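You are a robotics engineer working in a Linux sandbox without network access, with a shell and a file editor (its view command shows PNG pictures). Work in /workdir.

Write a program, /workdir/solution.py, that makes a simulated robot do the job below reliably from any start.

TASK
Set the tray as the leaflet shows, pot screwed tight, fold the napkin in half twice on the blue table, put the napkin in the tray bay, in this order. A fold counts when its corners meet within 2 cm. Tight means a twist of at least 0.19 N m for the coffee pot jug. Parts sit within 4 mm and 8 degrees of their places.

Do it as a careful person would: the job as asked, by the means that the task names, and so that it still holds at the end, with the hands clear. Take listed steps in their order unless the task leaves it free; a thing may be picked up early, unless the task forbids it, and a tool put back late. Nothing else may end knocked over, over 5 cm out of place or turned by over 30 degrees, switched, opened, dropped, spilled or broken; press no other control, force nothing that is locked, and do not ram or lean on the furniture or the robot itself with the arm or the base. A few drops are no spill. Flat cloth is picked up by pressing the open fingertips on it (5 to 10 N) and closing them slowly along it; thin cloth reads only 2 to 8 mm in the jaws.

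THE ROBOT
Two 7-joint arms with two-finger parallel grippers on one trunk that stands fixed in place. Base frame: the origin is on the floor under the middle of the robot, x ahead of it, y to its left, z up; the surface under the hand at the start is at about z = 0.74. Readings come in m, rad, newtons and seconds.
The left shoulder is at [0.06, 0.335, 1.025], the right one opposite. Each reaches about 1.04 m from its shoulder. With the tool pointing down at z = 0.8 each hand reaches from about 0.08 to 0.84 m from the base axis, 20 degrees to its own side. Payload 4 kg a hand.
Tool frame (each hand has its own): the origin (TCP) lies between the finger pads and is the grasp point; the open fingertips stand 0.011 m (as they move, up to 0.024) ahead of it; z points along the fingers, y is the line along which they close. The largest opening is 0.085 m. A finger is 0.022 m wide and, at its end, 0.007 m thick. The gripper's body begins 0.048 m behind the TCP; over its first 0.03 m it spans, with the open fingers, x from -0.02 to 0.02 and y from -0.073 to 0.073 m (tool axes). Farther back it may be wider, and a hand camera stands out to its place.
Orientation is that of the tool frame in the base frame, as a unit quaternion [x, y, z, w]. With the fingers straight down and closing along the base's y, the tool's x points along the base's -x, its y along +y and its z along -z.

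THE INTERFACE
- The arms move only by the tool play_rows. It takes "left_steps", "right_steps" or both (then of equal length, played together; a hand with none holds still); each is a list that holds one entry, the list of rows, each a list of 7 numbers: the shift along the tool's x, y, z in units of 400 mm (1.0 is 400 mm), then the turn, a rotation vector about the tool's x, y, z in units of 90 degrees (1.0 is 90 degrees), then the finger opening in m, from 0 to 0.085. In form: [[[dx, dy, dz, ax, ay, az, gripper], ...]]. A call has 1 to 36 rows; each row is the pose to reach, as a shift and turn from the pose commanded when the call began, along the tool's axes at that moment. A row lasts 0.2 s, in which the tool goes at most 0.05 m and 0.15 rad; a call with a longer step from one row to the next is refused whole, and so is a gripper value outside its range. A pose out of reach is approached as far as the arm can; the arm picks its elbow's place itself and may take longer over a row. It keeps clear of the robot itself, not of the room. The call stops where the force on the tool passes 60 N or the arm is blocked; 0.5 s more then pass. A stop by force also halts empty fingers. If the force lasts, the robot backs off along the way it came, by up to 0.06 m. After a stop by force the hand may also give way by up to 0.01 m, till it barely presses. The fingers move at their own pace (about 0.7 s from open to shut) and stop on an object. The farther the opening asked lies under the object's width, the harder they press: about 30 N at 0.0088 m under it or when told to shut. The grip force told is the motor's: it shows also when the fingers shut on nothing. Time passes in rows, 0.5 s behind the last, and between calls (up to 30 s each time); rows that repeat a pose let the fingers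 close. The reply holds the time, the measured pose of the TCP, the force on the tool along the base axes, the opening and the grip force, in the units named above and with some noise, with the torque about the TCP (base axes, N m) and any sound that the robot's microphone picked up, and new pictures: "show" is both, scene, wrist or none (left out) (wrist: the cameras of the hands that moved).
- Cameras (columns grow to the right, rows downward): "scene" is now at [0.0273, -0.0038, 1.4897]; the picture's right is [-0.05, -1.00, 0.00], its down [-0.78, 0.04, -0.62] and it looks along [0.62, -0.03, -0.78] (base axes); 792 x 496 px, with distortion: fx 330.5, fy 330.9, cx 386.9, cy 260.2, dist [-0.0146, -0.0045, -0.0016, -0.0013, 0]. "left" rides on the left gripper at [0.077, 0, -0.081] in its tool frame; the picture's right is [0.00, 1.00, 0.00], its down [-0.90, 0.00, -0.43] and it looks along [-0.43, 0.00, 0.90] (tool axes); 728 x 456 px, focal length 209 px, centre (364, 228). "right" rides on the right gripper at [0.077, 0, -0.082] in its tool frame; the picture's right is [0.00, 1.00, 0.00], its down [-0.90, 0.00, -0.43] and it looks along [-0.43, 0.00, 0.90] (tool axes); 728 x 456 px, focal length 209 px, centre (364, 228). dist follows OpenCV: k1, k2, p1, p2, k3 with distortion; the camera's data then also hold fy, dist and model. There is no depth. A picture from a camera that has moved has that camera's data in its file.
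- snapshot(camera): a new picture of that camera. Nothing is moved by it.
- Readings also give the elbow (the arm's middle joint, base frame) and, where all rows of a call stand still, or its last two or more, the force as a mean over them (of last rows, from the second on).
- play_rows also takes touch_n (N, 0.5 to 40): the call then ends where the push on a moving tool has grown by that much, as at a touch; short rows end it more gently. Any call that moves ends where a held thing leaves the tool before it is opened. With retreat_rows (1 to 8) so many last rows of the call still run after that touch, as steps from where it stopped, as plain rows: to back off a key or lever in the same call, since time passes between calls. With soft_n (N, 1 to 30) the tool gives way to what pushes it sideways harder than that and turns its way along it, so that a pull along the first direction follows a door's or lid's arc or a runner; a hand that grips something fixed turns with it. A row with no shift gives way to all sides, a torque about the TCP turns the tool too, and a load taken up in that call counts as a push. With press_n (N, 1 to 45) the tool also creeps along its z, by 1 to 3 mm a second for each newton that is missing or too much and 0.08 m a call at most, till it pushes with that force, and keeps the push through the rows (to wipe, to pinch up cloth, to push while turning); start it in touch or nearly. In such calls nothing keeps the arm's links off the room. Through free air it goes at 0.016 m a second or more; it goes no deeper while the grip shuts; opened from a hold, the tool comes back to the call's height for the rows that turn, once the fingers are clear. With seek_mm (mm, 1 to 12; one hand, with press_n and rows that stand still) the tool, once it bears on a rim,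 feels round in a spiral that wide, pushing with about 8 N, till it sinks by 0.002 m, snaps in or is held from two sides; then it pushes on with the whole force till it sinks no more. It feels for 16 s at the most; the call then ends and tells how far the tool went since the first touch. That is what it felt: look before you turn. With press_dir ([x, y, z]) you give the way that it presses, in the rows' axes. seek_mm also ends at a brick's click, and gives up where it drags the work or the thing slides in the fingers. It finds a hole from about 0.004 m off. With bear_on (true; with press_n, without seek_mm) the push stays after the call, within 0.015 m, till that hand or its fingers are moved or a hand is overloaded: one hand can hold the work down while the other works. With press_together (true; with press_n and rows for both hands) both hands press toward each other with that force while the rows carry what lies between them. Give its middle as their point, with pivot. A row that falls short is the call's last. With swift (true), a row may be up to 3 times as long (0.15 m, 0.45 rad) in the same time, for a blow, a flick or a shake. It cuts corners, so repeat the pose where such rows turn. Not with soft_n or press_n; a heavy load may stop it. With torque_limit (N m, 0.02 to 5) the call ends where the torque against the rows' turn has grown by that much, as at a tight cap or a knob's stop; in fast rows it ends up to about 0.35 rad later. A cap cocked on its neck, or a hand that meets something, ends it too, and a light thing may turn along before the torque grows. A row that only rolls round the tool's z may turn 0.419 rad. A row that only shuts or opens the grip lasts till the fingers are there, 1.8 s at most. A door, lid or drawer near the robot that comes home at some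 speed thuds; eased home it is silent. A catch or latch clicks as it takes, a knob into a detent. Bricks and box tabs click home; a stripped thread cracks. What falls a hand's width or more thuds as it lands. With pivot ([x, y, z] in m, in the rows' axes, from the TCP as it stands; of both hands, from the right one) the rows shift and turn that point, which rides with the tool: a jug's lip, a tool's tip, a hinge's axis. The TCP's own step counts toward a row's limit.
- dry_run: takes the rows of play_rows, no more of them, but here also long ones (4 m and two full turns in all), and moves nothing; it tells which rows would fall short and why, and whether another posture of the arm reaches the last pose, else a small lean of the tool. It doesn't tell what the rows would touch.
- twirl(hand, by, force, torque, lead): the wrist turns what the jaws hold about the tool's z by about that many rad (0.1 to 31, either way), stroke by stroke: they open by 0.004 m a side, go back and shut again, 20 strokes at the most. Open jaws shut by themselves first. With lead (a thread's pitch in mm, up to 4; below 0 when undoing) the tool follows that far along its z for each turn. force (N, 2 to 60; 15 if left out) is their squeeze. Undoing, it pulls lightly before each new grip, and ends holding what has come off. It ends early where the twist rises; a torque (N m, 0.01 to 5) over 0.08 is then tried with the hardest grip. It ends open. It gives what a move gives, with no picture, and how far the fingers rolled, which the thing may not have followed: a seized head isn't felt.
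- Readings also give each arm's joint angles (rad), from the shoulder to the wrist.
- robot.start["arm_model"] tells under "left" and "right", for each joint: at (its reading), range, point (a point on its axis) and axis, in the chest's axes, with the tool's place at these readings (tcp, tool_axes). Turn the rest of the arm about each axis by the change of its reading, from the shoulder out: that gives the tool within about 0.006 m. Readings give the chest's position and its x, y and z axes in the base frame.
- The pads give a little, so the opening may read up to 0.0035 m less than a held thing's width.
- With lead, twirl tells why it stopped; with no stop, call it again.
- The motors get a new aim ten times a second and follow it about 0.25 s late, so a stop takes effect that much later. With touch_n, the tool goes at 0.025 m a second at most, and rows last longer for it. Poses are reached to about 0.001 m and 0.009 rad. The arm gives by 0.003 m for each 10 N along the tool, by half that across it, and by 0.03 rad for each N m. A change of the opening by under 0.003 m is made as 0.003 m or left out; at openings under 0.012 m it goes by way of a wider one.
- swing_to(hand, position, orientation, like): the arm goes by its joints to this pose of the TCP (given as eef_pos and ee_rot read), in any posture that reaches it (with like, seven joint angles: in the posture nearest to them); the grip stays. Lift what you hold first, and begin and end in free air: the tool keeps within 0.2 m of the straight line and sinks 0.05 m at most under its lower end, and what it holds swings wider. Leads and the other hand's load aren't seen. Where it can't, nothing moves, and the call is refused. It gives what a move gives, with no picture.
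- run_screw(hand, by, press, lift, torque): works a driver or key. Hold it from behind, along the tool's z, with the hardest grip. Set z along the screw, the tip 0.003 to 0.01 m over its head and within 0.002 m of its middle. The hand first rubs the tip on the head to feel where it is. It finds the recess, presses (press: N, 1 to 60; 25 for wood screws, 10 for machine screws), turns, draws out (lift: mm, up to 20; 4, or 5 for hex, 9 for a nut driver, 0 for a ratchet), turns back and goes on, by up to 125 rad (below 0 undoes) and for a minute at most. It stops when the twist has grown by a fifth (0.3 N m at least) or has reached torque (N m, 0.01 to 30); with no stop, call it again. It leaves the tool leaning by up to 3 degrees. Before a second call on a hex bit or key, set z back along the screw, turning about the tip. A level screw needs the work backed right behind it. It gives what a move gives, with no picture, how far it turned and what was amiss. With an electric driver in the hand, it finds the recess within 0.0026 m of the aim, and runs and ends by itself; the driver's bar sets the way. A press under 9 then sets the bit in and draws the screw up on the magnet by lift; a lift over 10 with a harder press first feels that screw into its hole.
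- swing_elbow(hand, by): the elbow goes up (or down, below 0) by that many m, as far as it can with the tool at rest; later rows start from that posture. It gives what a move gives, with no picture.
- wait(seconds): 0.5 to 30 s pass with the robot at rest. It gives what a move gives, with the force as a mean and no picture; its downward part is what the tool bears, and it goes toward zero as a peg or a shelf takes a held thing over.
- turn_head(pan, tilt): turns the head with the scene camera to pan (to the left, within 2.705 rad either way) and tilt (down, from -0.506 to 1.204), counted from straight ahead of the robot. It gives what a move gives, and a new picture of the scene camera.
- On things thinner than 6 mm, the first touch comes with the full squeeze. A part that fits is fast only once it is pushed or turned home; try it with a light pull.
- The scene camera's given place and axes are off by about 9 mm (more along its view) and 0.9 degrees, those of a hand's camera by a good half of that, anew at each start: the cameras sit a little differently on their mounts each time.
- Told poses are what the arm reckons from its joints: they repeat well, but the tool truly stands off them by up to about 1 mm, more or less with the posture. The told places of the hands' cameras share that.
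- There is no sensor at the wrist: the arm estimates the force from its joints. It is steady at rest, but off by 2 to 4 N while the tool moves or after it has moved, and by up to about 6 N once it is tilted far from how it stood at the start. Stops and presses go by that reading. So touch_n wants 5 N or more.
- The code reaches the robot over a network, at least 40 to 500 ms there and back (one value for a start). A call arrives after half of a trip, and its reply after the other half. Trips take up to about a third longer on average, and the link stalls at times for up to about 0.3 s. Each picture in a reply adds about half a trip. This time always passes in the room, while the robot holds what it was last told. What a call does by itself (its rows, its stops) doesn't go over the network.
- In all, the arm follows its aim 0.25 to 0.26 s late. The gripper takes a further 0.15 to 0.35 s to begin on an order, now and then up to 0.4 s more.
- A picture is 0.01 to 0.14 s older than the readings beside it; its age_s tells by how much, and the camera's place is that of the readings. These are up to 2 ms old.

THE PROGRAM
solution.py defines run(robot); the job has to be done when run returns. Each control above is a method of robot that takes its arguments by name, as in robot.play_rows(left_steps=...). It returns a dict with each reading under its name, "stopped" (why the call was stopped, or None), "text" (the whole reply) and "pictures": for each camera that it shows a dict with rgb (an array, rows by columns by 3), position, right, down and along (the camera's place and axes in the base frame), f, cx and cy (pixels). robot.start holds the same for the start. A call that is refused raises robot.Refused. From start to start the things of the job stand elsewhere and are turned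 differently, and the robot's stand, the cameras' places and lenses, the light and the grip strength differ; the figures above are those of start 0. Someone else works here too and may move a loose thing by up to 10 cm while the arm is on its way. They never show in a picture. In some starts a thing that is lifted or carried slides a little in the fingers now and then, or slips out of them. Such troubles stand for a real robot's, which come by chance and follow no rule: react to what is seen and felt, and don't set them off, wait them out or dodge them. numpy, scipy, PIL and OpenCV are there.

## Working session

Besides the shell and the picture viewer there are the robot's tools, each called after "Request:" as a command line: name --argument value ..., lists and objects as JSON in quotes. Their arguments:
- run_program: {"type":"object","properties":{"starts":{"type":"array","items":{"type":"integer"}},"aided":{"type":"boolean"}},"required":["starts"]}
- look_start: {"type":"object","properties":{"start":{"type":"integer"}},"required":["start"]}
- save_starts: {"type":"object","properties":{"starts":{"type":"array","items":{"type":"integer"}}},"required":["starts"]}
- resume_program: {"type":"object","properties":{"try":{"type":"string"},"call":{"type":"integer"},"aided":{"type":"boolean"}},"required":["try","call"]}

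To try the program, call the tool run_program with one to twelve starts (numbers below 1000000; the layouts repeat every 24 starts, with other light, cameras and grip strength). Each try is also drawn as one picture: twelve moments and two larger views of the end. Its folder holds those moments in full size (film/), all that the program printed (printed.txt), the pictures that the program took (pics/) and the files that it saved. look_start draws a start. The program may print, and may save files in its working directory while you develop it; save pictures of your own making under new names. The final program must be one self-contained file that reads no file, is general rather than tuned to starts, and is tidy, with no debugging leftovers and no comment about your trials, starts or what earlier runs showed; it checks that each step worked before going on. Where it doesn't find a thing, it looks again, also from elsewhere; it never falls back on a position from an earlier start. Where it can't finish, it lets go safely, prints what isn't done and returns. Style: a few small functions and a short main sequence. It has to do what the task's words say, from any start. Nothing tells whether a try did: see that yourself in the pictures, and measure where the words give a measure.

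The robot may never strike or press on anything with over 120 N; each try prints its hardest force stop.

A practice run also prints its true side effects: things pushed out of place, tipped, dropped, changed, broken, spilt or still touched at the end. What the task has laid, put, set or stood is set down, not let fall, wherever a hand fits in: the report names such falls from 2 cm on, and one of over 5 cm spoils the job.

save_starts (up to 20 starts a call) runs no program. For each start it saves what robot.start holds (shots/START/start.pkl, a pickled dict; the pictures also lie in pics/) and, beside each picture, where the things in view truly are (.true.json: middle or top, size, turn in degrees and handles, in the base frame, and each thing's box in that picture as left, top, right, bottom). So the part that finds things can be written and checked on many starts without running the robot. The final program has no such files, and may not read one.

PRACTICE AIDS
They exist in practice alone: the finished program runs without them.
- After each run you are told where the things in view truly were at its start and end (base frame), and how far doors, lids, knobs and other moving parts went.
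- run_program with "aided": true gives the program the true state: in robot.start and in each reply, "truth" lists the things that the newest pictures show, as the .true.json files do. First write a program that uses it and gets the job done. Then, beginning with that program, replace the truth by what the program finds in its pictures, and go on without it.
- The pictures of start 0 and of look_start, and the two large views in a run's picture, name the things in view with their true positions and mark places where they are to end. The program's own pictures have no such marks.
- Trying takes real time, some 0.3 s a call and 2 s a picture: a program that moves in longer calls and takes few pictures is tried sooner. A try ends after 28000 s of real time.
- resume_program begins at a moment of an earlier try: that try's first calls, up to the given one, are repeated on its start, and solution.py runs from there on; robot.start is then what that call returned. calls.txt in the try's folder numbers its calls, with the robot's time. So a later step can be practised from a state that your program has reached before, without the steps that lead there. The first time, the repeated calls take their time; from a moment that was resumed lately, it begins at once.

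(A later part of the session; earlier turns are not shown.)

```bash
cd /workdir; cat src/a_base.py src/b_kinds.py
```

```text
"""Sets the coffee tray, folds the napkin twice and lays it in the tray's bay.

Lengths are in metres and angles in radians, in the robot's base frame.
"""
from collections import namedtuple

import cv2
import numpy as np
from scipy import ndimage
from scipy.optimize import least_squares
from scipy.spatial.transform import Rotation

X, Y, UP = np.eye(3)
TABLE = 0.74
OPEN = 0.085


class Failed(Exception):
    """A step could not be done."""


# ---------------------------------------------------------------- geometry

def norm(v):
    return np.linalg.norm(v, axis=-1)


def unit(v):
    return v / norm(v)[..., None]


def level(p, z=0.0):
    """The point above or below p at the height z."""
    return np.array([p[0], p[1], z])


def toward(angle):
    """The level unit vector (or vectors) with this bearing."""
    return np.stack([np.cos(angle), np.sin(angle), 0.0 * angle], -1)


def bearing(v):
    return np.arctan2(v[1], v[0])


def wrap(angle, period=2 * np.pi):
    return (angle + period / 2) % period - period / 2


def turn(vector):
    return Rotation.from_rotvec(vector).as_matrix()


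def turn_between(a, b):
    return Rotation.from_matrix(b @ a.T).as_rotvec()


def frame(camera, lean):
    """Tool axes: fingers down with the camera toward `camera`, then tipped toward `lean` by its length."""
    x = unit(level(camera))
    return turn(np.cross(lean, UP)) @ np.column_stack([x, np.cross(x, UP), -UP])


def facing(heading, lean):
    """Tool axes with the camera on top and the fingers tipped toward the heading."""
    return frame(toward(heading), lean * toward(heading))


def tip_reach(opening):
    """How far the fingertips stand ahead of the TCP."""
    return np.sqrt(0.057 ** 2 - max(opening / 2 - 0.0063, 0) ** 2) - 0.033


# ---------------------------------------------------------------- arms

class Arm:
    """One arm with its latest readings: p and R are the tool's place and axes."""

    def __init__(self, robot, name):
        self.robot, self.name = robot, name
        self.side = 1 if name == "left" else -1
        self.shoulder = np.array([0.06, 0.335 * self.side, 1.025])
        self.mount = np.zeros(6)
        self.grip = OPEN
        self.read(robot.start)

    def read(self, reply):
        self.p = np.array(reply[self.name + "_eef_pos"])
        self.R = Rotation.from_quat(reply[self.name + "_ee_rot"]).as_matrix()
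        self.width = reply[self.name + "_gripper_width"]
        self.force = np.array(reply[self.name + "_wrist_force"])
        self.torque = np.array(reply[self.name + "_torque"])
        return reply

    @property
    def tip(self):
        return self.p + self.R[:, 2] * tip_reach(self.width)

    def row(self, p, R, grip):
        shift, spin = self.R.T @ (p - self.p), self.R.T @ turn_between(self.R, R)
        return [*(shift / 0.4).tolist(), *(spin / (np.pi / 2)).tolist(), float(grip)]

    def reaches(self, p, R):
        wrist = p - 0.31 * R[:, 2]
        return 0.29 < norm(wrist - self.shoulder) < 0.722 and wrist[0] > 0.27

    def go(self, p=None, R=None, grip=None, **options):
        pose = (self.p if p is None else p, self.R if R is None else R, self.grip if grip is None else grip)
        return move({self: [pose]}, **options)

    def swing(self, p, R, like):
        """Goes by the joints to a pose in free air, in the posture nearest to `like`."""
        for _ in range(4):
            try:
                return self.read(self.robot.swing_to(hand=self.name, position=p.tolist(), like=like,
                                                     orientation=Rotation.from_matrix(R).as_quat().tolist()))
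            except self.robot.Refused:
                self.go(self.p + 0.02 * UP, turn(0.3 * self.side * UP) @ self.R)
        raise Failed(f"the {self.name} arm finds no way to its next pose")


def move(paths, step=0.04, swivel=0.13, **options):
    """Plays a list of (place, axes, opening) for each arm, together. True unless it was stopped."""
    arms, poses = list(paths), [[(arm.p, arm.R, arm.grip) for arm in paths]]
    for goals in zip(*paths.values()):
        legs = [(p, q - p, R, turn_between(R, S), grip) for (p, R, _), (q, S, grip) in zip(poses[-1], goals)]
        count = 1 + int(max(max(norm(shift) / step, norm(spin) / swivel) for _, shift, _, spin, _ in legs))
        for share in np.arange(1, count + 1) / count:
            poses.append([(p + shift * share, turn(spin * share) @ R, grip) for p, shift, R, spin, grip in legs])
    for first in range(1, len(poses), 36):
        batch = poses[first:first + 36]
        rows = {arm.name + "_steps": [[arm.row(*pose[i]) for pose in batch]] for i, arm in enumerate(arms)}
        reply = arms[0].robot.play_rows(**rows, **options)
        for arm, pose in zip(arms, batch[-1]):
            arm.read(reply)
            arm.grip = pose[2]
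        short = max(norm(arm.p - pose[0]) for arm, pose in zip(arms, batch[-1])) > 0.008
        if reply["stopped"] or (short and "press_n" not in options):
            return False
    return True


# ---------------------------------------------------------------- the things

# radius and height of a part; width, height of the pads' lowest corner, squeeze and least lean of its grip
Kind = namedtuple("Kind", "name radius height width low squeeze lean")
KINDS = [
    Kind("boiler", 0.036, 0.064, 0.054, 0.0435, 0.010, 0.3),
    Kind("funnel", 0.023, 0.049, 0.046, 0.0435, 0.005, 0.2),
    Kind("gasket", 0.023, 0.006, 0.046, 0.001, 0.005, 0.2),
    Kind("jug", 0.037, 0.070, 0.073, 0.055, 0.010, 0.2),
    Kind("pot lid", 0.036, 0.034, 0.016, 0.019, 0.010, 0.2),
    Kind("sugar bowl", 0.025, 0.036, 0.050, 0.012, 0.006, 0.3),
    Kind("bowl lid", 0.023, 0.030, 0.016, 0.017, 0.008, 0.3),
    Kind("cup", 0.025, 0.044, 0.049, 0.028, 0.006, 0.3),
]
RINGS = np.array([[0.0525, 0.1375, 0], [0.068, 0.063, 0], [-0.0615, 0.148, 0], [-0.0615, 0.068, 0]])
TRAY_FLOOR = 0.7455
HEADINGS = np.radians(np.arange(-110, 111, 10))
SURVEY = [
    [(0.45, 0.45, 1.00, 0.3, 0.25), (0.45, -0.50, 1.00, -0.3, 0.25)],
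    [(0.45, 0.35, 1.00, -0.9, 0.1), (0.45, -0.15, 1.00, 0.0, 0.2)],
    [(0.62, 0.42, 0.98, 0.0, 0.5), (0.62, -0.05, 0.98, 0.9, 0.45)],
    [(0.62, 0.25, 0.98, -0.7, 0.45), (0.64, -0.28, 0.95, 0.0, 0.5)],
    [(0.50, 0.45, 0.97, 0.8, 0.2), (0.58, -0.33, 0.97, -0.8, 0.1)],
]
POSTURE = [-0.3, 0.8, -1.0, 1.5, 0.8, 1.0, -0.7]


class Part:
    def __init__(self, kind, foot, handle=None):
        self.kind, self.foot, self.handle = kind, foot, handle
```

```bash
cd /workdir; cat src/c_tray.py src/x_aided.py
```

```text
# ---------------------------------------------------------------- planning

def hand_points(opening):
    """Points that fill the gripper, its camera and the wrist, in the tool frame."""
    pad, tip = opening * 500, tip_reach(opening) * 1000
    boxes = [(-11, 11, pad, pad + 7, tip - 6, tip), (-11, 11, pad, pad + 13, tip - 37, tip - 6),
             (-17, 17, pad, pad + 32, -48, tip - 37), (-20, 20, 0, pad / 3 + 61, -78, -48),
             (-55, 92, 0, 25, -110, -78), (-38, 38, 0, 60, -110, -78), (-45, 85, 0, 45, -180, -150)]
    grids = [np.meshgrid(*(np.linspace(a, b, 2 + int((b - a) / 16)) for a, b in zip(box[::2], box[1::2])))
             for box in boxes]
    half = np.concatenate([np.reshape(grid, (3, -1)).T for grid in grids]) / 1000
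    return np.concatenate([half, half * [1, -1, 1]])


def clearance(points, posts):
    """The least gap between points and upright posts (x, y, radius, top), up to 0.012."""
    across = norm(points[:, None, :2] - posts[:, :2]) - posts[:, 2]
    return min(0.012, np.maximum(across, points[:, None, 2] - posts[:, 3]).min())


def grip_pose(kind, foot, heading, lean):
    """The tool's pose when it holds a part whose foot is at `foot`."""
    R = facing(heading, lean)
    height = kind.low + 0.008 * np.cos(lean) + 0.011 * np.sin(lean)
    return foot + height * UP - R[:, 2] * (tip_reach(kind.width) - 0.008), R


def rate_grip(arm, kind, foot, heading, lean, posts, gap):
    """How good a grip is: in reach also when raised, clear of other things, and not far from straight ahead."""
    p, R = grip_pose(kind, foot, heading, lean)
    if not (arm.reaches(p, R) and arm.reaches(p + 0.05 * UP, R)):
        return -1.0
    room = clearance(p + hand_points(min(OPEN, kind.width + gap)) @ R.T, posts)
    return room - 0.002 * abs(heading - bearing(foot - arm.shoulder))


def clear_of_handle(heading, handle):
    """Whether jaws that close across the heading miss the jug's handle and spout."""
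    return handle is None or abs(wrap(handle - heading, np.pi)) < 0.9


def plan_grips(arm, part, goal, posts):
    """The lean, and the headings for picking up and for setting down, that leave the most room."""
    plans = []
    for lean in np.arange(part.kind.lean, 1.05, 0.1):
        pick = max((rate_grip(arm, part.kind, part.foot, h, lean, posts, 0.02), h)
                   for h in HEADINGS if clear_of_handle(h, part.handle))
        put = max((rate_grip(arm, part.kind, goal, h, lean, posts, 0.012), h) for h in HEADINGS)
        plans.append((pick[0] + put[0] + min(pick[0], put[0]) - 0.015 * lean, lean, pick[1], put[1]))
    if max(plans)[0] < -0.5:
        raise Failed(f"the {part.kind.name} is out of reach")
    return max(plans)[1:]


def lowest_clear(points, posts, gap):
    """How far points must be raised to pass the table and the posts by `gap`."""
    posts = posts[norm(posts[:, :2] - points[:, :2].mean(0)) < 0.25]
    over = norm(points[:, None, :2] - posts[:, :2]) < posts[:, 2] + 0.011
    return (np.where(over, posts[:, 3], TABLE).max(1, initial=TABLE) - points[:, 2]).max() + gap


def travel(arm, p, R, grip, posts, load=None):
    """Takes the hand to a pose clear of the posts; with a load (points in the tool frame), low and slowly."""
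    body = hand_points(max(arm.width, grip))
    body, gap, step = (body, 0.035, 0.04) if load is None else (np.r_[body, load], 0.012, 0.025)
    spin, across = turn_between(arm.R, R), toward(bearing(p - arm.p) + np.pi / 2)
    shares = np.linspace(0, 1, 3 + int(max(norm(p - arm.p) / (0.7 * step), norm(spin) / 0.12)))
    axes, ways = [turn(spin * share) @ arm.R for share in shares], []
    for bow in (0, 0.05, -0.05, 0.1, -0.1, 0.16, -0.16):
        for wave in (0, 0.04, -0.04):
            aside = bow * np.sin(np.pi * shares) + wave * np.sin(2 * np.pi * shares)
            track = arm.p + np.outer(shares, p - arm.p) + np.outer(aside, across)
            track[:, 0] = np.maximum(track[:, 0], min(arm.p[0], p[0], 0.55))
            need = np.array([lowest_clear(level(q) + body @ S.T, posts, gap) for q, S in zip(track, axes)])
            keep = [0, -1] if load is not None else slice(None)
            need[keep] = np.maximum(need[keep], track[keep, 2])
            need = ndimage.maximum_filter1d(need, 3)
            track[:, 2] = (need - 1.5 * norm(track[:, None, :2] - track[:, :2])).max(1)
            cost = track[:, 2].mean() + 0.2 * norm(np.diff(track, axis=0)).sum()
            ways.append((cost + sum(not arm.reaches(q, S) for q, S in zip(track, axes)), track))
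    track = min(ways, key=lambda way: way[0])[1]
    if load is not None: log('carry', arm.p, 'heights', ' '.join(str(int(1e3 * (z + (load @ arm.R.T)[:, 2].min() - TABLE))) for z in track[:, 2]))
    return move({arm: [(q, S, grip) for q, S in zip([*track, p], axes + [R])]}, step=step)


# ---------------------------------------------------------------- setting the tray

def pick_up(arm, table, part, goal):
    """Grips the part where it is seen just before. Returns the lean and the heading for setting it down."""
    kind = part.kind
    for _ in range(5):
        lean, heading, put_heading = plan_grips(arm, part, goal, table.posts(part))
        p, R = grip_pose(kind, part.foot, heading, lean)
        travel(arm, p + 0.05 * UP, R, min(OPEN, kind.width + 0.02), table.posts())
        if table.find(arm, part) > 0.012:
            continue
        p, R = grip_pose(kind, part.foot, heading, lean)
        arm.go(p + 0.02 * UP, R, step=0.015)
        if arm.go(p, R, step=0.006, touch_n=8):
            arm.go(grip=kind.width - kind.squeeze)
            log('grip', kind.name, 'lean', lean, 'h', heading, put_heading, 'w', arm.width - kind.width)
            if abs(arm.width - kind.width + 0.001) < 0.004:
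                return lean, put_heading
        arm.go(grip=min(OPEN, kind.width + 0.02))
        arm.go(arm.p + 0.05 * UP)
    raise Failed(f"the {kind.name} could not be gripped")


def lower(arm, p, R):
    """Lowers the held part till it touches. Returns how far above p that was."""
    arm.go(p + 0.009 * UP, R, step=0.01, touch_n=8)
    arm.go(p - 0.004 * UP, R, step=0.0025, touch_n=5)
    return arm.p[2] - p[2]


def release(arm, kind):
    opening = min(OPEN, kind.width + 0.012)
    move({arm: [(arm.p, arm.R, opening), (arm.p + 0.05 * UP, arm.R, opening)]}, step=0.02)


def set_part(arm, table, part, seat):
    """Brings a part to its seat, a function that gives the place of its foot, and checks that it sits there."""
    kind = part.kind
    for _ in range(4):
        lean, heading = pick_up(arm, table, part, seat())
        if part.handle is not None:
            part.handle += heading - bearing(arm.R[:, 0])
        load = (part.foot + kind.radius * toward(np.arange(12) * np.pi / 6) - arm.p) @ arm.R
        p, R = grip_pose(kind, seat(), heading, lean)
        if not travel(arm, p + 0.018 * UP, R, arm.grip, table.posts(part), load) and arm.width < kind.width - 0.0045:
            table.lost(arm, part)
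            continue
        offset = table.find_held(arm, part)
        high = lower(arm, arm.p + seat() - part.foot, arm.R)
        log('down', kind.name, 'high', high, 'F', arm.force)
        release(arm, kind)
        part.foot = seat()
        table.find(arm, part)
        log('off', kind.name, part.foot - seat())
        if norm((part.foot - seat()) * [1, 1, 0.6]) < 0.003:
            return
    raise Failed(f"the {kind.name} is not in its place")


def stroke_range(arm, jug, posts):
    """The least lean at which the hand can sweep about a right angle around the jug, and the ends of that sweep."""
    ahead = bearing(jug.foot - arm.shoulder)
    for lean in np.arange(0, 0.75, 0.05):
        sweep = 0.0
        while sweep < 1.2 and all(arm.reaches(p + 0.025 * UP, R) for p, R in (
                grip_pose(jug.kind, jug.foot, ahead + side * (sweep + 0.05), lean) for side in (1, -1))):
            sweep += 0.05
        if sweep > 0.85:
            return lean, ahead - sweep, ahead + sweep
    raise Failed("the pot is out of reach")


def spin_jug(arm, jug, angle, posts, sink=0.0, deep=0.0, **options):
    """Turns the jug about its axis by an angle, stroke by stroke, gripping between its handle and spout."""
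    lean, least, most = stroke_range(arm, jug, posts)
    way = np.sign(angle)
    start, stop = (least, most) if way > 0 else (most, least)

    def at(heading, rise, grip):
        return (*grip_pose(jug.kind, jug.foot + rise * UP, heading, lean), grip)

    while abs(angle) > 0.02:
        heading = next(h for h in np.linspace(start, stop, 50) if clear_of_handle(h, jug.handle))
        by = way * min(abs(angle), abs(stop - heading))
        back = [at(h, 0.025, OPEN) for h in np.linspace(bearing(arm.R[:, 0]), heading, 12)]
        move({arm: back + [at(heading, -deep, OPEN)]}, step=0.03)
        arm.go(grip=0.0 if deep else jug.kind.width - jug.kind.squeeze)
        w = arm.width
        if deep:
            arm.go(press_n=options['press_n'], press_dir=(-UP @ arm.R).tolist())
            options['press_dir'] = (-UP @ arm.R).tolist()
            log('pressed', arm.force, arm.torque, arm.p - at(heading, -deep, 0)[0], arm.width)
            deep = at(heading, 0, 0)[0][2] - arm.p[2]
        shares = np.linspace(0, 1, 2 + int(abs(by) / (0.06 if deep else 0.125)))[1:]
        ok = move({arm: [at(heading + by * s, sink * by * s - deep, arm.grip) for s in shares]}, **options)
        log('stroke', lean, heading, by, ok, 'w', w, 'F', arm.force, 'T', arm.torque)
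        jug.handle, jug.foot, angle = jug.handle + by, jug.foot + sink * by * UP, angle - by
        move({arm: [(arm.p, arm.R, OPEN), (arm.p + (0.025 + deep) * UP, arm.R, OPEN)]}, step=0.03)


def screw_jug(arm, table, jug):
    posts = table.posts(jug)
    spin_jug(arm, jug, -4 * np.pi + 0.3, posts, sink=0.003 / (2 * np.pi))
    table.find(arm, jug)
    spin_jug(arm, jug, -0.85, posts, deep=DEEP, press_n=PRESS)
    table.find(arm, jug)


def point_handle(arm, table, jug, direction):
    lean, least, most = stroke_range(arm, jug, table.posts(jug))
    travel(arm, *grip_pose(jug.kind, jug.foot + 0.05 * UP, (least + most) / 2, lean), OPEN, table.posts())
    table.find(arm, jug)
    spin_jug(arm, jug, wrap(direction - jug.handle), table.posts(jug))
    table.find(arm, jug)


def set_tray(arm, table):
    boiler, funnel, gasket, jug, pot_lid, bowl, bowl_lid, cup, other_cup = table.parts
    set_part(arm, table, boiler, lambda: table.ring(0))
    set_part(arm, table, funnel, lambda: boiler.foot + 0.016 * UP)
    set_part(arm, table, gasket, lambda: boiler.foot + 0.0635 * UP)
    set_part(arm, table, jug, lambda: boiler.foot + 0.062 * UP)
    if SCREW: screw_jug(arm, table, jug)
    point_handle(arm, table, jug, 0.0)
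    set_part(arm, table, pot_lid, lambda: jug.foot + 0.064 * UP)
    set_part(arm, table, bowl, lambda: table.ring(1))
    set_part(arm, table, bowl_lid, lambda: bowl.foot + 0.029 * UP)
    set_part(arm, table, cup, lambda: table.ring(2))
    set_part(arm, table, other_cup, lambda: table.ring(3))
    if SCREW: point_handle(arm, table, jug, -np.pi / 2)


import json
DEEP, PRESS, SCREW = 0.022, 18, False
TRUE = dict(zip([k.name for k in KINDS], ['coffee pot boiler', 'coffee funnel', 'filter gasket', 'coffee pot jug', 'coffee pot lid', 'blue sugar bowl', 'sugar bowl lid', 'demitasse']))
REC = []
def fmt(x):
    if isinstance(x, np.ndarray): return '[' + ' '.join(f'{v:.4g}' for v in np.round(x * 1e3 if abs(x).max() < 0.03 else x, 2)) + ']'
    return f'{round(x, 4):.4g}' if isinstance(x, float) else str(x)
def log(*a): open('log.txt', 'a').write(f"{LAST['r']['time']:.0f} " + ' '.join(map(fmt, a)) + '\n')
_move = move
def move(paths, **kw):
    ok = _move(paths, **kw)
    if not ok and 'touch_n' not in kw: print('NOT OK', LAST['r']['time'], [(a.name, np.round(a.p - p[-1][0], 3)) for a, p in paths.items()], LAST['r']['stopped'], [np.round(LAST['r'][a.name + '_joint angles'], 2) for a in paths])
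    return ok
LAST = {}
_read = Arm.read
def read(s, r): LAST['r'] = r; return _read(s, r)
Arm.read = read
def snap(arm, tag):
    r = arm.robot.snapshot(camera=arm.name); REC.append(dict(tag=tag, cam=arm.name, position=list(map(float, r['pictures'][arm.name]['position'])), p=arm.p.tolist(), R=arm.R.tolist(), w=arm.width, truth=r['truth']))
    json.dump(REC, open('rec.json', 'w')); return r['truth']
def tfoot(t):
    p = level(t['centre'], t['centre'][2] - t['size'][2] / 2)
    return p - 0.010 * toward(np.radians(t['yaw'])) if 'jug' in t['name'] else p
class Table:
    def __init__(s, left, right):
        s.parts, T = [], []
        for k, views in enumerate(SURVEY):
            poses = [(np.array(v[:3]), facing(*v[3:]), OPEN) for v in views]
            if k == 0:
                for a, p in zip((left, right), poses): a.swing(*p[:2], POSTURE)
            else: move({left: poses[:1], right: poses[1:]})
            T += snap(left, 'survey') + snap(right, 'survey')
        left.go(np.array([0.42, 0.55, 1.0]), facing(0.3, 0.1))
        for kind in KINDS:
            for t in T:
                if t['name'] == TRUE[kind.name] and not any(p.kind is kind and norm(p.foot - tfoot(t)) < 0.03 for p in s.parts): s.parts.append(Part(kind, tfoot(t), np.radians(t['yaw']) if kind.name == 'jug' else None))
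        g = lambda n: [t for t in T if t['name'] == n][0]
        s.tray = level(g('coffee tray')['centre'], TRAY_FLOOR); t = g('funnel rest'); c, u = level(t['centre']), toward(np.radians(t['yaw']))
        s.fixed = [[*(c - 0.035 * u)[:2], 0.018, 0.779]]
        t = g('coffee tray leaflet'); c, u = level(t['centre']), toward(np.radians(t['yaw'])); n = np.cross(UP, u); log('leaflet', np.round(c - s.tray, 3), t['yaw'])
        s.fixed += [[*(c + a * u + b * n)[:2], 0.03, z] for a in np.linspace(-0.18, 0.18, 10) for b, z in ((-0.065, 0.88), (-0.02, 1.005))]
        s.rim = [[*(s.tray + [a, b, 0])[:2], 0.012, 0.76] for a in (-0.112, 0.112) for b in np.linspace(-0.19, 0.19, 12)] + [[*(s.tray + [a, b, 0])[:2], 0.012, 0.76] for b in (-0.192, 0.192, 0.027) for a in np.linspace(-0.1, 0.1, 7)]
    def ring(s, k): return s.tray + RINGS[k]
    def posts(s, but=None):
        P = list(s.fixed) + s.rim
        for p in s.parts:
            if p is but or (but is not None and norm((p.foot - but.foot)[:2]) < 0.01): continue
            P.append([*p.foot[:2], p.kind.radius, p.foot[2] + p.kind.height])
            if p.handle is not None: P += [[*(p.foot + r * toward(p.handle))[:2], 0.009, p.foot[2] + 0.068] for r in (-0.038, 0.045, 0.058)]
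        return np.array(P)
    def find(s, arm, part, tag='find'):
        T = snap(arm, tag + ' ' + part.kind.name)
        for t in T:
            if t['name'] == 'coffee tray': s.tray = level(t['centre'], TRAY_FLOOR)
        c = [t for t in T if t['name'] == TRUE[part.kind.name]]
        if not c: print('not seen', part.kind.name); return 0
        t = min(c, key=lambda t: norm(tfoot(t) - part.foot)); d = norm(tfoot(t) - part.foot); part.foot = tfoot(t)
        if part.handle is not None:
            log('  handle', round(np.degrees(wrap(part.handle))), t['yaw'], 'boiler', [u['yaw'] for u in T if 'boiler' in u['name']], 'z', part.foot[2].round(4)); part.handle = np.radians(t['yaw'])
        if t.get('tilt'): log('  tilt', part.kind.name, t['tilt'])
        if d > 0.012 and tag == 'find': print('MOVED', part.kind.name, round(d, 3))
        return d
    def lost(s, arm, part):
        p = arm.p.copy(); arm.go(level(arm.p, max(arm.p[2], 0.9)), grip=OPEN); T = [t for t in snap(arm, 'lost') + arm.robot.snapshot(camera='scene')['truth'] if t['name'] == TRUE[part.kind.name]]
        t = min(T, key=lambda t: norm(tfoot(t) - level(p, 0.75))); print('LOST', part.kind.name, 'from', np.round(part.foot, 3), 'hand', np.round(p, 3), 'now', t['centre'], 'tilt', t['tilt'])
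        part.foot = tfoot(t)
        if t['tilt'] > 20: raise Failed('toppled')
    def find_held(s, arm, part):
        lean = np.arccos(-arm.R[2, 2]); p, _ = grip_pose(part.kind, np.zeros(3), bearing(arm.R[:, 0]), lean); part.foot = want = arm.p - p
        s.find(arm, part, 'held'); log('held', part.kind.name, part.foot - want, 'w', arm.width - part.kind.width)
        if norm(part.foot - want) > 0.0025: print('SLID', part.kind.name, np.round((part.foot - want) * 1e3, 1))
def run(robot):
    left, right = Arm(robot, 'left'), Arm(robot, 'right')
    table = Table(left, right)
    try: set_tray(right, table)
    except Failed as e: print('FAILED', e)
    right.go(right.p + 0.03 * UP - 0.1 * X); snap(right, 'end')
```

```bash
cd /workdir; cat dev/geo.py dev/meas.py dev/mont.py; ls runs | tail -30; ls runs/040_start5 runs/040_start5/pics | head -90
```

```text
import json,cv2,numpy as np,glob
from scipy.spatial.transform import Rotation as Rot
from scipy.optimize import least_squares
def load(png):
    d=json.load(open(png[:-4]+'.json')); d['rgb']=cv2.imread(png)[:,:,::-1].copy()
    for k in ('position','right','down','along'): d[k]=np.array(d[k])
    return d
def cam(d,cal=None):
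    A=np.c_[d['right'],d['down'],d['along']]; u,_,vt=np.linalg.svd(A); A=u@vt; p=d['position']
    if cal is not None: p=p+A@cal[:3]; A=A@Rot.from_rotvec(cal[3:6]).as_matrix()
    return p,A
def proj(d,P,cal=None):
    p,A=cam(d,cal); q=(np.asarray(P)-p)@A; x=q[...,0]/q[...,2]; y=q[...,1]/q[...,2]
    if 'dist' in d:
        k1,k2,p1,p2,k3=d['dist']; r=x*x+y*y; g=1+r*(k1+r*(k2+r*k3))
        x,y=x*g+2*p1*x*y+p2*(r+2*x*x),y*g+p1*(r+2*y*y)+2*p2*x*y
    return np.stack([d['f']*x+d['cx'],d.get('fy',d['f'])*y+d['cy']],-1)
def plane(d,o,u,v,hu,hv,res,cal=None):
    a=np.arange(-hu,hu+1e-9,res); b=np.arange(-hv,hv+1e-9,res)
    P=np.array(o)+a[None,:,None]*np.array(u)+b[:,None,None]*np.array(v)
    m=proj(d,P,cal).astype(np.float32)
    return cv2.remap(d['rgb'],m[...,0],m[...,1],cv2.INTER_CUBIC)
def ba(pics,verbose=True):
    sift=cv2.SIFT_create(contrastThreshold=0.015); K=[]
    for d in pics:
        g=cv2.cvtColor(d['rgb'],cv2.COLOR_RGB2GRAY); m=np.ones_like(g); m[265:]=0
        g2=cv2.resize(g,None,fx=2,fy=2,interpolation=cv2.INTER_CUBIC)
        k,de=sift.detectAndCompute(g2,cv2.resize(m,None,fx=2,fy=2)); K.append((np.array([x.pt for x in k])/2-0.25-0.125,de))
    M=[]
    for i in range(len(pics)):
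        for j in range(i):
            ms=cv2.BFMatcher().knnMatch(K[i][1],K[j][1],k=2)
            ms=[a for a,b in ms if a.distance<0.75*b.distance]
            if len(ms)>6 and np.linalg.norm(pics[i]['position']-pics[j]['position'])>0.02: M.append((i,j,K[i][0][[a.queryIdx for a in ms]],K[j][0][[a.trainIdx for a in ms]]))
    def ray(d,uv,cal):
        p,A=cam(d,cal); r=np.c_[(uv[:,0]-d['cx'])/d['f'],(uv[:,1]-d['cy'])/d['f'],np.ones(len(uv))]@A.T
        return p,r/np.linalg.norm(r,axis=1)[:,None]
    def res(cal):
        o=[]
        for i,j,a,b in M:
            p,r=ray(pics[i],a,cal); q,s=ray(pics[j],b,cal); t=(q-p)/np.linalg.norm(q-p)
            n1=np.cross(t,r);n2=np.cross(t,s)
            o.append(np.sum(n1*s,1)/np.sqrt(np.sum(n1**2,1)+np.sum(n2**2,1))*209)
        return np.concatenate(o)
    x=np.zeros(6)
    for fs in (3,1,0.4): r=least_squares(res,x,loss='cauchy',f_scale=fs,x_scale=0.01); x=r.x
    e=r.fun; ok=abs(e)<1
    if verbose: print('n',len(e),ok.sum(),'rms',e[ok].std(),'cal',np.round(x[:3]*1e3,2),np.round(np.degrees(x[3:]),3),'sd',np.round(np.sqrt(np.diag(np.linalg.inv(r.jac.T@r.jac)))*0.4*1e3,2))
    return x
if __name__=='__main__':
    P=[load(p) for p in sorted(glob.glob('runs/00[34]_start0/pics/*right.png'))]
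    x=ba(P); np.save('v/cal0r.npy',x)
import sys; sys.path.insert(0,'dev')
from geo import *; from mont import mont
cal=np.load('v/cal0r.npy')
def grid(im,hu,hv,res,step,off=(0,0),sv=1):
    im=im.copy(); o=im.copy()
    for a in np.arange(-200,200,step):
        x=int(round((a/1e3+hu)/res)); y=int(round((a/1e3+hv)/res))
        cv2.line(o,(x,0),(x,9999),(0,255,0),1); cv2.line(o,(0,y),(9999,y),(0,255,0),1)
    im=cv2.addWeighted(im,0.75,o,0.25,0)
    for a in np.arange(-200,200,step*2):
        x=int(round((a/1e3+hu)/res)); y=int(round((a/1e3+hv)/res))
        cv2.putText(im,str(a+off[0]),(x-8,10),0,0.38,(255,255,0),1); cv2.putText(im,str(sv*a+off[1]),(0,y+4),0,0.38,(255,255,0),1)
    return im[:,:,::-1]
def side(png,c,h=0.04,hu=0.045,zc=0.035,cal=cal,res=0.00018):
    d=load(png); p,_=cam(d,cal); v=np.r_[c[0]-p[0],c[1]-p[1],0]; v/=np.linalg.norm(v); u=np.array([v[1],-v[0],0])
    return grid(plane(d,[c[0],c[1],0.74+zc],u,[0,0,-1],hu,h,res,cal),hu,h,res,5,(0,int(zc*1e3)),-1)
def top(png,c,z,h=0.045,cal=cal,res=0.00018):
    d=load(png); return grid(plane(d,[c[0],c[1],z],[0,-1,0],[-1,0,0],h,h,res,cal),h,h,res,5)
if __name__=='__main__':
    R='runs/004_start0/pics/'; Q='runs/003_start0/pics/'
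    mont([side(R+'028_right.png',(.522,-.329)),side(R+'031_right.png',(.53,-.155)),side(R+'031_right.png',(.53,-.225)),side(R+'039_right.png',(.537,.089)),
      side(R+'035_right.png',(.532,-.05),0.045,zc=0.04),side(R+'039_right.png',(.626,.066)),side(R+'035_right.png',(.706,.012)),side(Q+'043_right.png',(.812,.027))],'v/a.png',4)
import sys,cv2,numpy as np
def mont(files,out,cols=2,crop=None,scale=1.0,label=True):
    import os; files=[f for f in files if not isinstance(f,str) or os.path.exists(f)]
    ims=[]
    for f in files:
        im=cv2.imread(f) if isinstance(f,str) else f
        if crop: im=im[crop[1]:crop[3],crop[0]:crop[2]]
        if scale!=1: im=cv2.resize(im,None,fx=scale,fy=scale,interpolation=cv2.INTER_CUBIC if scale>1 else cv2.INTER_AREA)
        im=im.copy()
        if label and isinstance(f,str): cv2.putText(im,f[-32:],(3,12),0,0.42,(0,255,255),1)
        ims.append(im)
    h=max(i.shape[0] for i in ims);w=max(i.shape[1] for i in ims)
    rows=(len(ims)+cols-1)//cols
    M=np.zeros((rows*h,cols*w,3),np.uint8)
    for k,i in enumerate(ims): M[k//cols*h:k//cols*h+i.shape[0],k%cols*w:k%cols*w+i.shape[1]]=i
    cv2.imwrite(out,M)
if __name__=='__main__':
    import argparse
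    a=argparse.ArgumentParser();a.add_argument('out');a.add_argument('files',nargs='+');a.add_argument('-c',type=int,default=2);a.add_argument('-s',type=float,default=1);a.add_argument('--crop')
    a=a.parse_args();mont(a.files,a.out,a.c,[int(x) for x in a.crop.split(',')] if a.crop else None,a.s)
037_start29
037_start3
037_start43
037_start5
037_start51
037_start53
037_start67
037_start91
038_start0
038_start10
038_start13
038_start2
039_start0
039_start10
039_start13
039_start2
039_start3
039_start9
040_start1
040_start11
040_start12
040_start14
040_start15
040_start16
040_start17
040_start4
040_start5
040_start6
040_start7
040_start8
runs/040_start5:
calls.txt
film
film.png
log.txt
pics
printed.txt
rec.json
solution.py

runs/040_start5/pics:
000_left.json
000_left.png
000_right.json
000_right.png
000_scene.json
000_scene.png
005_left.json
005_left.png
006_right.json
006_right.png
008_left.json
008_left.png
009_right.json
009_right.png
012_left.json
012_left.png
013_right.json
013_right.png
015_left.json
015_left.png
016_right.json
016_right.png
019_left.json
019_left.png
020_right.json
020_right.png
024_right.json
024_right.png
031_right.json
031_right.png
032_scene.json
032_scene.png
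034_right.json
034_right.png
040_right.json
040_right.png
045_right.json
045_right.png
048_right.json
048_right.png
054_right.json
054_right.png
059_right.json
059_right.png
061_right.json
061_right.png
068_right.json
068_right.png
072_right.json
072_right.png
075_right.json
075_right.png
081_right.json
081_right.png
085_right.json
085_right.png
088_right.json
088_right.png
094_right.json
094_right.png
096_right.json
096_right.png
103_right.json
103_right.png
104_scene.json
104_scene.png
106_right.json
106_right.png
112_right.json
112_right.png
117_right.json
117_right.png
119_right.json
119_right.png
126_right.json
126_right.png
130_right.json
130_right.png
133_right.json
```

```bash
cd /workdir; cat dev/k0.py dev/k9.py; grep -n "def drag" -A16 dev/k6.py
```

```text
import numpy as np, cv2
from scipy.spatial.transform import Rotation as Rot
UP = np.array([0, 0, 1.0]); X = np.array([1.0, 0, 0]); Y = np.array([0, 1.0, 0]); TZ = 0.74
def unit(v): return np.array(v, float) / np.linalg.norm(v)
def flat(v): return np.array([v[0], v[1], 0.0])
def rot(v): return Rot.from_rotvec(v).as_matrix()
def hd(a): return np.array([np.cos(a), np.sin(a), 0.0])
def frame(cam, lean=(0, 0, 0)):
    """fingers down, camera toward cam; then the fingers are tipped toward lean by its length"""
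    x = unit(flat(cam)); return rot(np.cross(lean, UP)) @ np.column_stack([x, np.cross(-UP, x), -UP])
def tip(w): return 0.024 - (0.057 - np.sqrt(0.057**2 - max(w/2 - 0.0063, 0)**2))
def line(a, b, n): return [np.array(a, float) + (np.array(b, float) - a) * k / n for k in range(1, n + 1)]
def mm(x): return '[' + ' '.join(str(int(round(v * 1e3))) for v in np.ravel(x)) + ']'
def TN(r):
    t = [t for t in r['truth'] if t['name'] == 'napkin'][0]; return np.array(t['own_corners']), t['top_z']
def spread(C): return int(round(1e3 * max(np.linalg.norm(a - b) for a in C for b in C)))
def rep(C, e): return f"S={spread(C)} a{mm((C - C.mean(0)) @ e)} b{mm((C - C.mean(0)) @ np.cross(UP, e))}"
class Arm:
    def __init__(s, robot, name):
        s.robot, s.name, s.grip = robot, name, 0.085; s.side = 1 if name == 'left' else -1
        s.shoulder = np.array([0.06, 0.335 * s.side, 1.025]); s.read(robot.start); s.grip = min(s.w, 0.085) if s.w > 0.012 else 0.0
    def read(s, r):
        s.r = r; s.p = np.array(r[s.name + '_eef_pos']); s.R = Rot.from_quat(r[s.name + '_ee_rot']).as_matrix()
        s.F = np.array(r[s.name + '_wrist_force']); s.T = np.array(r[s.name + '_torque']); s.w = r[s.name + '_gripper_width']; s.q = np.array(r[s.name + '_joint angles'])
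        return r
    @property
    def t(s): return s.p + s.R[:, 2] * tip(s.w)
    def rows(s, tips, Rs=None, grips=None):
        Rs = [s.R] * len(tips) if Rs is None else [Rs] * len(tips) if np.ndim(Rs) == 2 else Rs
        grips = [s.grip] * len(tips) if grips is None else grips; out = []
        for t, R, g in zip(tips, Rs, grips):
            p = t - R[:, 2] * tip(g); d = np.linalg.norm(p - 0.31 * R[:, 2] - s.shoulder)
            if d > 0.732: print('REACH', s.name, mm(p), mm(d))
            out.append([*map(float, s.R.T @ (p - s.p) / 0.4), *map(float, Rot.from_matrix(s.R.T @ R).as_rotvec() / (np.pi / 2)), float(g)])
        s.grip = grips[-1]; return out
    def snap(s): return s.robot.snapshot(camera=s.name)
def play(arms, rows, **kw):
    r = arms[0].robot.play_rows(**{A.name + '_steps': [x] for A, x in zip(arms, rows)}, **kw)
    aims = [(A.p + A.R @ np.array(x[-1][:3]) * 0.4) for A, x in zip(arms, rows)]
    for A in arms: A.read(r)
    if r['stopped'] and 'touch_n' not in kw: print('STOP', r['stopped'])
    elif 'touch_n' not in kw and 'press_n' not in kw:
        for A, p in zip(arms, aims):
            if np.linalg.norm(A.p - p) > 0.008: print('SHORT', A.name, mm(A.p - p), np.round(A.q, 2))
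    return r
def move(arms, tips, Rs=None, grip=None, step=0.04, turn=0.12, **kw):
    Rs = Rs or [A.R for A in arms]; rv = [Rot.from_matrix(R @ A.R.T).as_rotvec() for A, R in zip(arms, Rs)]
    n = int(max(max(np.linalg.norm(t - A.t) / step, np.linalg.norm(v) / turn) for A, t, v in zip(arms, tips, rv))) + 1
    return play(arms, [A.rows(line(A.t, t, n), [rot(v * k / n) @ A.R for k in range(1, n + 1)], None if grip is None else [grip] * n) for A, t, v in zip(arms, tips, rv)], **kw)
def go(A, t, R=None, **kw): return move([A], [np.array(t, float)], None if R is None else [R], **kw)
def swing(A, t, R, q7):
    for k in range(4):
        try: return A.read(A.robot.swing_to(hand=A.name, position=[float(x) for x in t - R[:, 2] * tip(A.w) + 0.02 * k * UP], orientation=Rot.from_matrix(R).as_quat().tolist(), like=[-0.3, 0.8, -1, 1.5, 0.8, 1, q7] if np.isscalar(q7) else q7))
        except A.robot.Refused: go(A, A.t + 0.02 * UP, rot(0.3 * A.side * UP) @ A.R)
def pinch(arms, pts, Rs, w0, f, z=0.742, shift=0.0, end=0.0, step=0.0032, **kw):
    ps = [flat(p) + (z + 0.011 * abs(R[2, 0])) * UP for p, R in zip(pts, Rs)]
    move(arms, [p + 0.035 * UP for p in ps], Rs, grip=w0)
    play(arms, [A.rows(line(A.t, p + 0.003 * UP, 3) + [p + 0.001 * UP, p], R) for A, p, R in zip(arms, ps, Rs)])
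    n = int((w0 - 0.012) / step); ws = [w0] * 3 + [w0 - (w0 - 0.012) * k / n for k in range(1, n + 1)] + [end] * 2
    for A in arms: A.grip = end
    return play(arms, [[[0, shift * (w0 - w) / 2 / 0.4, 0, 0, 0, 0, w] for w in ws]] * len(arms), press_n=f, **kw)
def hoist(arms, off, rv=(0, 0, 0), n=10, **kw):
    return play(arms, [A.rows([A.t + off * np.array([(k / n) ** 2, (k / n) ** 2, k / n]) for k in range(1, n + 1)], [rot(np.array(rv) * k / n) @ A.R for k in range(1, n + 1)]) for A in arms], **kw)
def lay(arms, m, hang, roll, z0=TZ, end=0.008, **kw):
    """from hanging: sweep along m while coming down"""
    h = arms[0].t[2] - z0; prof = line([0, h], [0.01, min(h, hang + 0.008)], 2); prof += line(prof[-1], [0.055, hang - 0.016], 5); prof += line(prof[-1], [0.055 + (hang - 0.016 - end) * 1.12, end], 12)
    a = np.cross(UP, m); rolls = np.r_[np.zeros(7), np.linspace(0, roll, 12)]
    return play(arms, [A.rows([flat(A.t) + s * m + (z0 + h) * UP for s, h in prof], [rot(a * r) @ A.R for r in rolls]) for A in arms], **kw)
def letgo(arms, w=0.024, up=0.06, **kw):
    return play(arms, [A.rows([A.t] * 4 + line(A.t, A.t - 0.035 * A.R[:, 2], 3) + line(A.t - 0.035 * A.R[:, 2], A.t - 0.035 * A.R[:, 2] + up * UP - 0.03 * X, 2), None, [0.012, 0.018] + [w] * 7) for A in arms], **kw)
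def fold1(robot, L, A, spine, C, w1=0.042, m=-1, keep=False):
    C = C[np.argsort(C[:, 1])]; a, b = C[2:].mean(0), C[:2].mean(0); e = unit(flat(a - b)); n = m * X
    Rs = [frame(-e), frame(e, 0.2 * e)]; arms = [L, A]
    swing(L, flat(a) + 0.88 * UP, Rs[0], 0.8); swing(A, flat(b) - 0.03 * Y - 0.02 * X + 0.88 * UP, Rs[1], 0.8)
    robot.turn_head(pan=0.3, tilt=0.95)
    o = 0.0025 * np.cross(UP, e); pinch(arms, [a - 0.016 * e + o, b + 0.016 * e + o], Rs, w1, 7); s = f"F1 w={mm([L.w*10, A.w*10])}"
    d = np.linalg.norm(L.t - A.t) / 2; yaw = np.arctan2(e[0], e[1]); hoist(arms, 0.1 * UP - 0.03 * X, n=5)
    move(arms, [spine - 0.173 * n + X_.side * d * Y + 0.912 * UP for X_ in arms], [rot(0.15 * np.cross(UP, n)) @ rot(yaw * UP) @ X_.R for X_ in arms], step=0.025); e = Y
    lay(arms, n, 0.15 - w1 / 2, 0)
    C, z = TN(letgo([A] if keep else arms, show='scene')); C = C[np.argsort(C[:, 1])]; print(s, f"{mm(C[0] - C[1])}{mm(C[2] - C[3])} top={z}")
    return C, e, n
def yellow(pic, z):
    im = pic['rgb'].astype(float); m = ((im[..., 0] - im[..., 2] > 0.12 * im[..., 0]) & (im[..., 1] > 0.68 * im[..., 0]) & (im[..., 0] > 110)).astype(np.uint8)
    v, u = np.nonzero(cv2.morphologyEx(m, cv2.MORPH_OPEN, np.ones((3, 3))))
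    d = np.array(pic['along']) + np.outer((u - pic['cx']) / pic['f'], pic['right']) + np.outer((v - pic['cy']) / pic['f'], pic['down'])
    o = np.array(pic['position']); return o + d * ((z - o[2]) / d[:, 2:])
def dice(robot): return np.random.default_rng(int(robot.start['pictures']['scene']['f'] * 1000))
def scoop(A, c, u, lean=0.8, depth=0.022, cam=1, **kw):
    """face grip on a corner c that overhangs the table's edge; u points into the cloth"""
    R = frame(cam * np.cross(UP, u), lean * u); y = R[:, 1] * np.sign(R[2, 1]); f = flat(c) + depth * u + TZ * UP
    go(A, f - 0.05 * u + 0.0425 * y + 0.02 * UP, R, grip=0.085)
    P = line(A.t, f - 0.045 * u + 0.0425 * y - 0.035 * UP, 3) + line(f - 0.045 * u + 0.0425 * y - 0.035 * UP, f + 0.0425 * y - 0.035 * UP, 3) + line(f + 0.0425 * y - 0.035 * UP, f + 0.0425 * y + 0.005 * UP, 5)
    play([A], [A.rows(P)], **kw); ws = list(np.linspace(0.075, 0.012, 8)) + [0, 0]
    return play([A], [A.rows([f + 0.005 * UP + y * w / 2 for w in [0.085] + ws[:-1]], None, ws)], **kw)
def flip(arms, ends, Rend, var, n=36, **kw):
    k = np.arange(1, n + 1); rows = []; r = np.interp(k, [0, 25], [0, 1])
    g = np.interp(k, [0, 3, 12, 25, 28, 34, 36], [0, 0.07, 0.24, 0.45, 0.62, 0.96, 1])
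    f = np.interp(k, [0, 3, 12, 25, 28, 34, 36], [[0, 0.04, 0.075, 0.095, 0.095, 0.02, 0], [0, 0.035, 0.06, 0.075, 0.08, 0.02, 0]][var])
    for A, b, Re in zip(arms, ends, Rend):
        P = [A.t + (b - A.t) * g[k] + f[k] * UP - A.side * 0.008 * np.sin(np.pi * r[k]) * X for k in range(n)]
        axis = A.R[:, 2] * np.sign(A.R[0, 2]); v = Rot.from_matrix(Re @ (rot(np.pi * axis) @ A.R).T).as_rotvec()
        rows.append(A.rows(P, [rot(v * g[k]) @ rot(np.pi * r[k] * axis) @ A.R for k in range(n)]))
    return play(arms, rows, **kw)
def run(robot):
    L, A = Arm(robot, 'left'), Arm(robot, 'right'); arms = [L, A]; var = int(dice(robot).integers(2))
    tray = flat([t for t in robot.start['truth'] if t['name'] == 'coffee tray'][0]['centre']); xe = tray[0] - 0.255
    C, _ = TN(robot.start)
    C, e, n = fold1(robot, L, A, np.array([xe - 0.031 + 0.135, 0.15, 0]), C, m=1, keep=True)
    a, b = flat(C[:2].mean(0)), flat(C[2:].mean(0)); print('VAR', var, 'overhang', mm(xe - C[:, 0]))
    go(L, L.t, frame(-Y, -0.5 * X), turn=0.08); u = hd(0.25)
    swing(A, np.array([xe - 0.04, 0.15, 0.85]), frame(-np.cross(UP, u), 0.6 * u), [0.7, 1.1, -0.9, 1.5, 1.7, 1.1, 2.7])
    scoop(A, b - 0.017 * Y, u, lean=0.6, depth=min(0.021, xe - b[0] - 0.008), cam=-1); print('scoop', mm(A.w * 10), )
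    off = A.t - b; mid = (a + b)[1]
    ends = [np.array([L.t[0] + 0.001, mid - L.t[1] - 0.005, 0.756]), a + (off[0] + 0.006) * X - (off[1] + (0.006 if var == 0 else 0.002)) * Y + 0.753 * UP]
    D, z = TN(flip(arms, ends, [frame(Y, -0.25 * X), frame(np.cross(UP, hd(-0.25)), 0.6 * hd(-0.25))], 0, show='wrist')); print('flipped', mm([L.w * 10, A.w * 10]), rep(D, X), 'lower moved', mm(D[1:3].mean(0)[:2] - a[:2]))
    if var == 1: play(arms, [L.rows([L.t] * 9, None, [0.012, 0.018] + [0.024] * 7), A.rows([A.t] * 4 + line(A.t, A.t - 0.035 * Y + 0.003 * UP, 5), None, [0.012] * 9)])
    letgo(arms, w=0.024); go(L, [xe + 0.13, 0.1, 0.9], frame([-1, 1, 0], [0, -0.1, 0])); C, z = TN(L.snap()); print(rep(C, X), z, 'overhang', mm(xe - C[:, 0]), mm(C[:, 2]))
    if spread(C) > 40: return
    go(L, [0.55, 0.4, 0.92])
    u = hd(0.75); c = flat(C.mean(0)); p = c - 0.01 * u + 0.84 * UP; swing(A, p, frame(np.cross(UP, u), 0.6 * u), [0.1, 1.25, -1.2, 2.3, 2.2, 1.2, -0.3])
    scoop(A, c, u, lean=0.6, depth=min(0.027, (xe - c[0] - 0.005) / u[0] - 0.011), cam=1, show='wrist'); print('scoop', mm(A.w * 10), )
    D, z = TN(hoist([A], 0.27 * UP + 0.12 * u, 0.18 * np.cross(UP, u), n=14, show='scene')); print('hang', mm(A.w * 10), rep(D, u), mm(D[:, 2]))
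    robot.turn_head(pan=-0.45, tilt=0.9); bay = tray - 0.082 * Y; end = bay - 0.08 * u; hang = 0.19; run_ = 0.055 + (hang - 0.03) * 1.12
    go(A, [xe + 0.03, bay[1], 1.0], step=0.03); go(A, end + run_ * u + 0.97 * UP, step=0.02)
    lay([A], -u, hang, 0.0, z0=0.746, end=0.014); letgo([A], w=0.03)
    C, z = TN(go(A, bay - 0.05 * X + 0.92 * UP, frame(X, 0.3 * X), grip=0.085, show='wrist')); print('bay', rep(C, u), z, mm(C.mean(0) - bay))
4:def drag(L, p, n, d, yaw):
5-    R = frame(n); swing(L, flat(p) + 0.82 * UP, R, 0.8); go(L, flat(p) + 0.745 * UP, R, step=0.02)
6-    k = 24; play([L], [[[0, 0, 0, 0, 0, 0, 0.085]] * 3], press_n=5)
7-    play([L], [L.rows(line(L.t, L.t + d, k), [rot(yaw * UP * j / k) @ L.R for j in range(1, k + 1)])], press_n=5)
8-    return TN(go(L, L.t + 0.1 * UP, show='scene'))
9-def run(robot):
10-    L, A = Arm(robot, 'left'), Arm(robot, 'right'); arms = [L, A]
11-    tray = flat([t for t in robot.start['truth'] if t['name'] == 'coffee tray'][0]['centre']); xe = tray[0] - 0.255
12-    C, _ = TN(robot.start); C = C[np.argsort(C[:, 1])]; a, b = C[2:].mean(0), C[:2].mean(0); e = unit(flat(a - b))
13-    if np.linalg.norm(flat(b - A.shoulder)) > 0.72:
14-        C, z = drag(L, a - 0.025 * e, e, np.array([-0.11, 0.12, 0]), 0.4); print('drag', shape(C), z)
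15-        C = C[np.argsort(C[:, 1])]; a, b = C[2:].mean(0), C[:2].mean(0); e = unit(flat(a - b))
16-        C, z = drag(L, b + 0.025 * e, -e, np.array([-0.0, -0.1, 0]), -0.2); print('drag', shape(C), z)
17-    C, e, n = fold1(robot, L, A, np.array([xe - 0.034 + 0.135, 0.2, 0]), C, m=1, keep=True)
18-    a, b = flat(C[:2].mean(0)), flat(C[2:].mean(0)); print('overhang', mm(xe - C[:, 0]))
19-    go(L, L.t, frame(-Y, -0.2 * X)); go(A, [xe - 0.07, 0.15, 0.84], frame(Y, 0.6 * X))
20-    u = hd(0.0); scoop(A, b - 0.014 * Y, u, lean=0.65, depth=min(0.022, xe - b[0] - 0.006), show='wrist'); print('scoop', mm(A.w * 10), mm(A.t), np.round(A.q, 2))
```

```bash
cd /workdir; rm -f v/m.png; d=runs/040_start5/pics; python dev/mont.py v/m.png $d/005_left.png $d/006_right.png $d/008_left.png $d/009_right.png $d/012_left.png $d/013_right.png $d/015_left.png $d/016_right.png $d/019_left.png $d/020_right.png -c 2 -s 1 --crop 0,0,728,330
```

```text
(no output)
```

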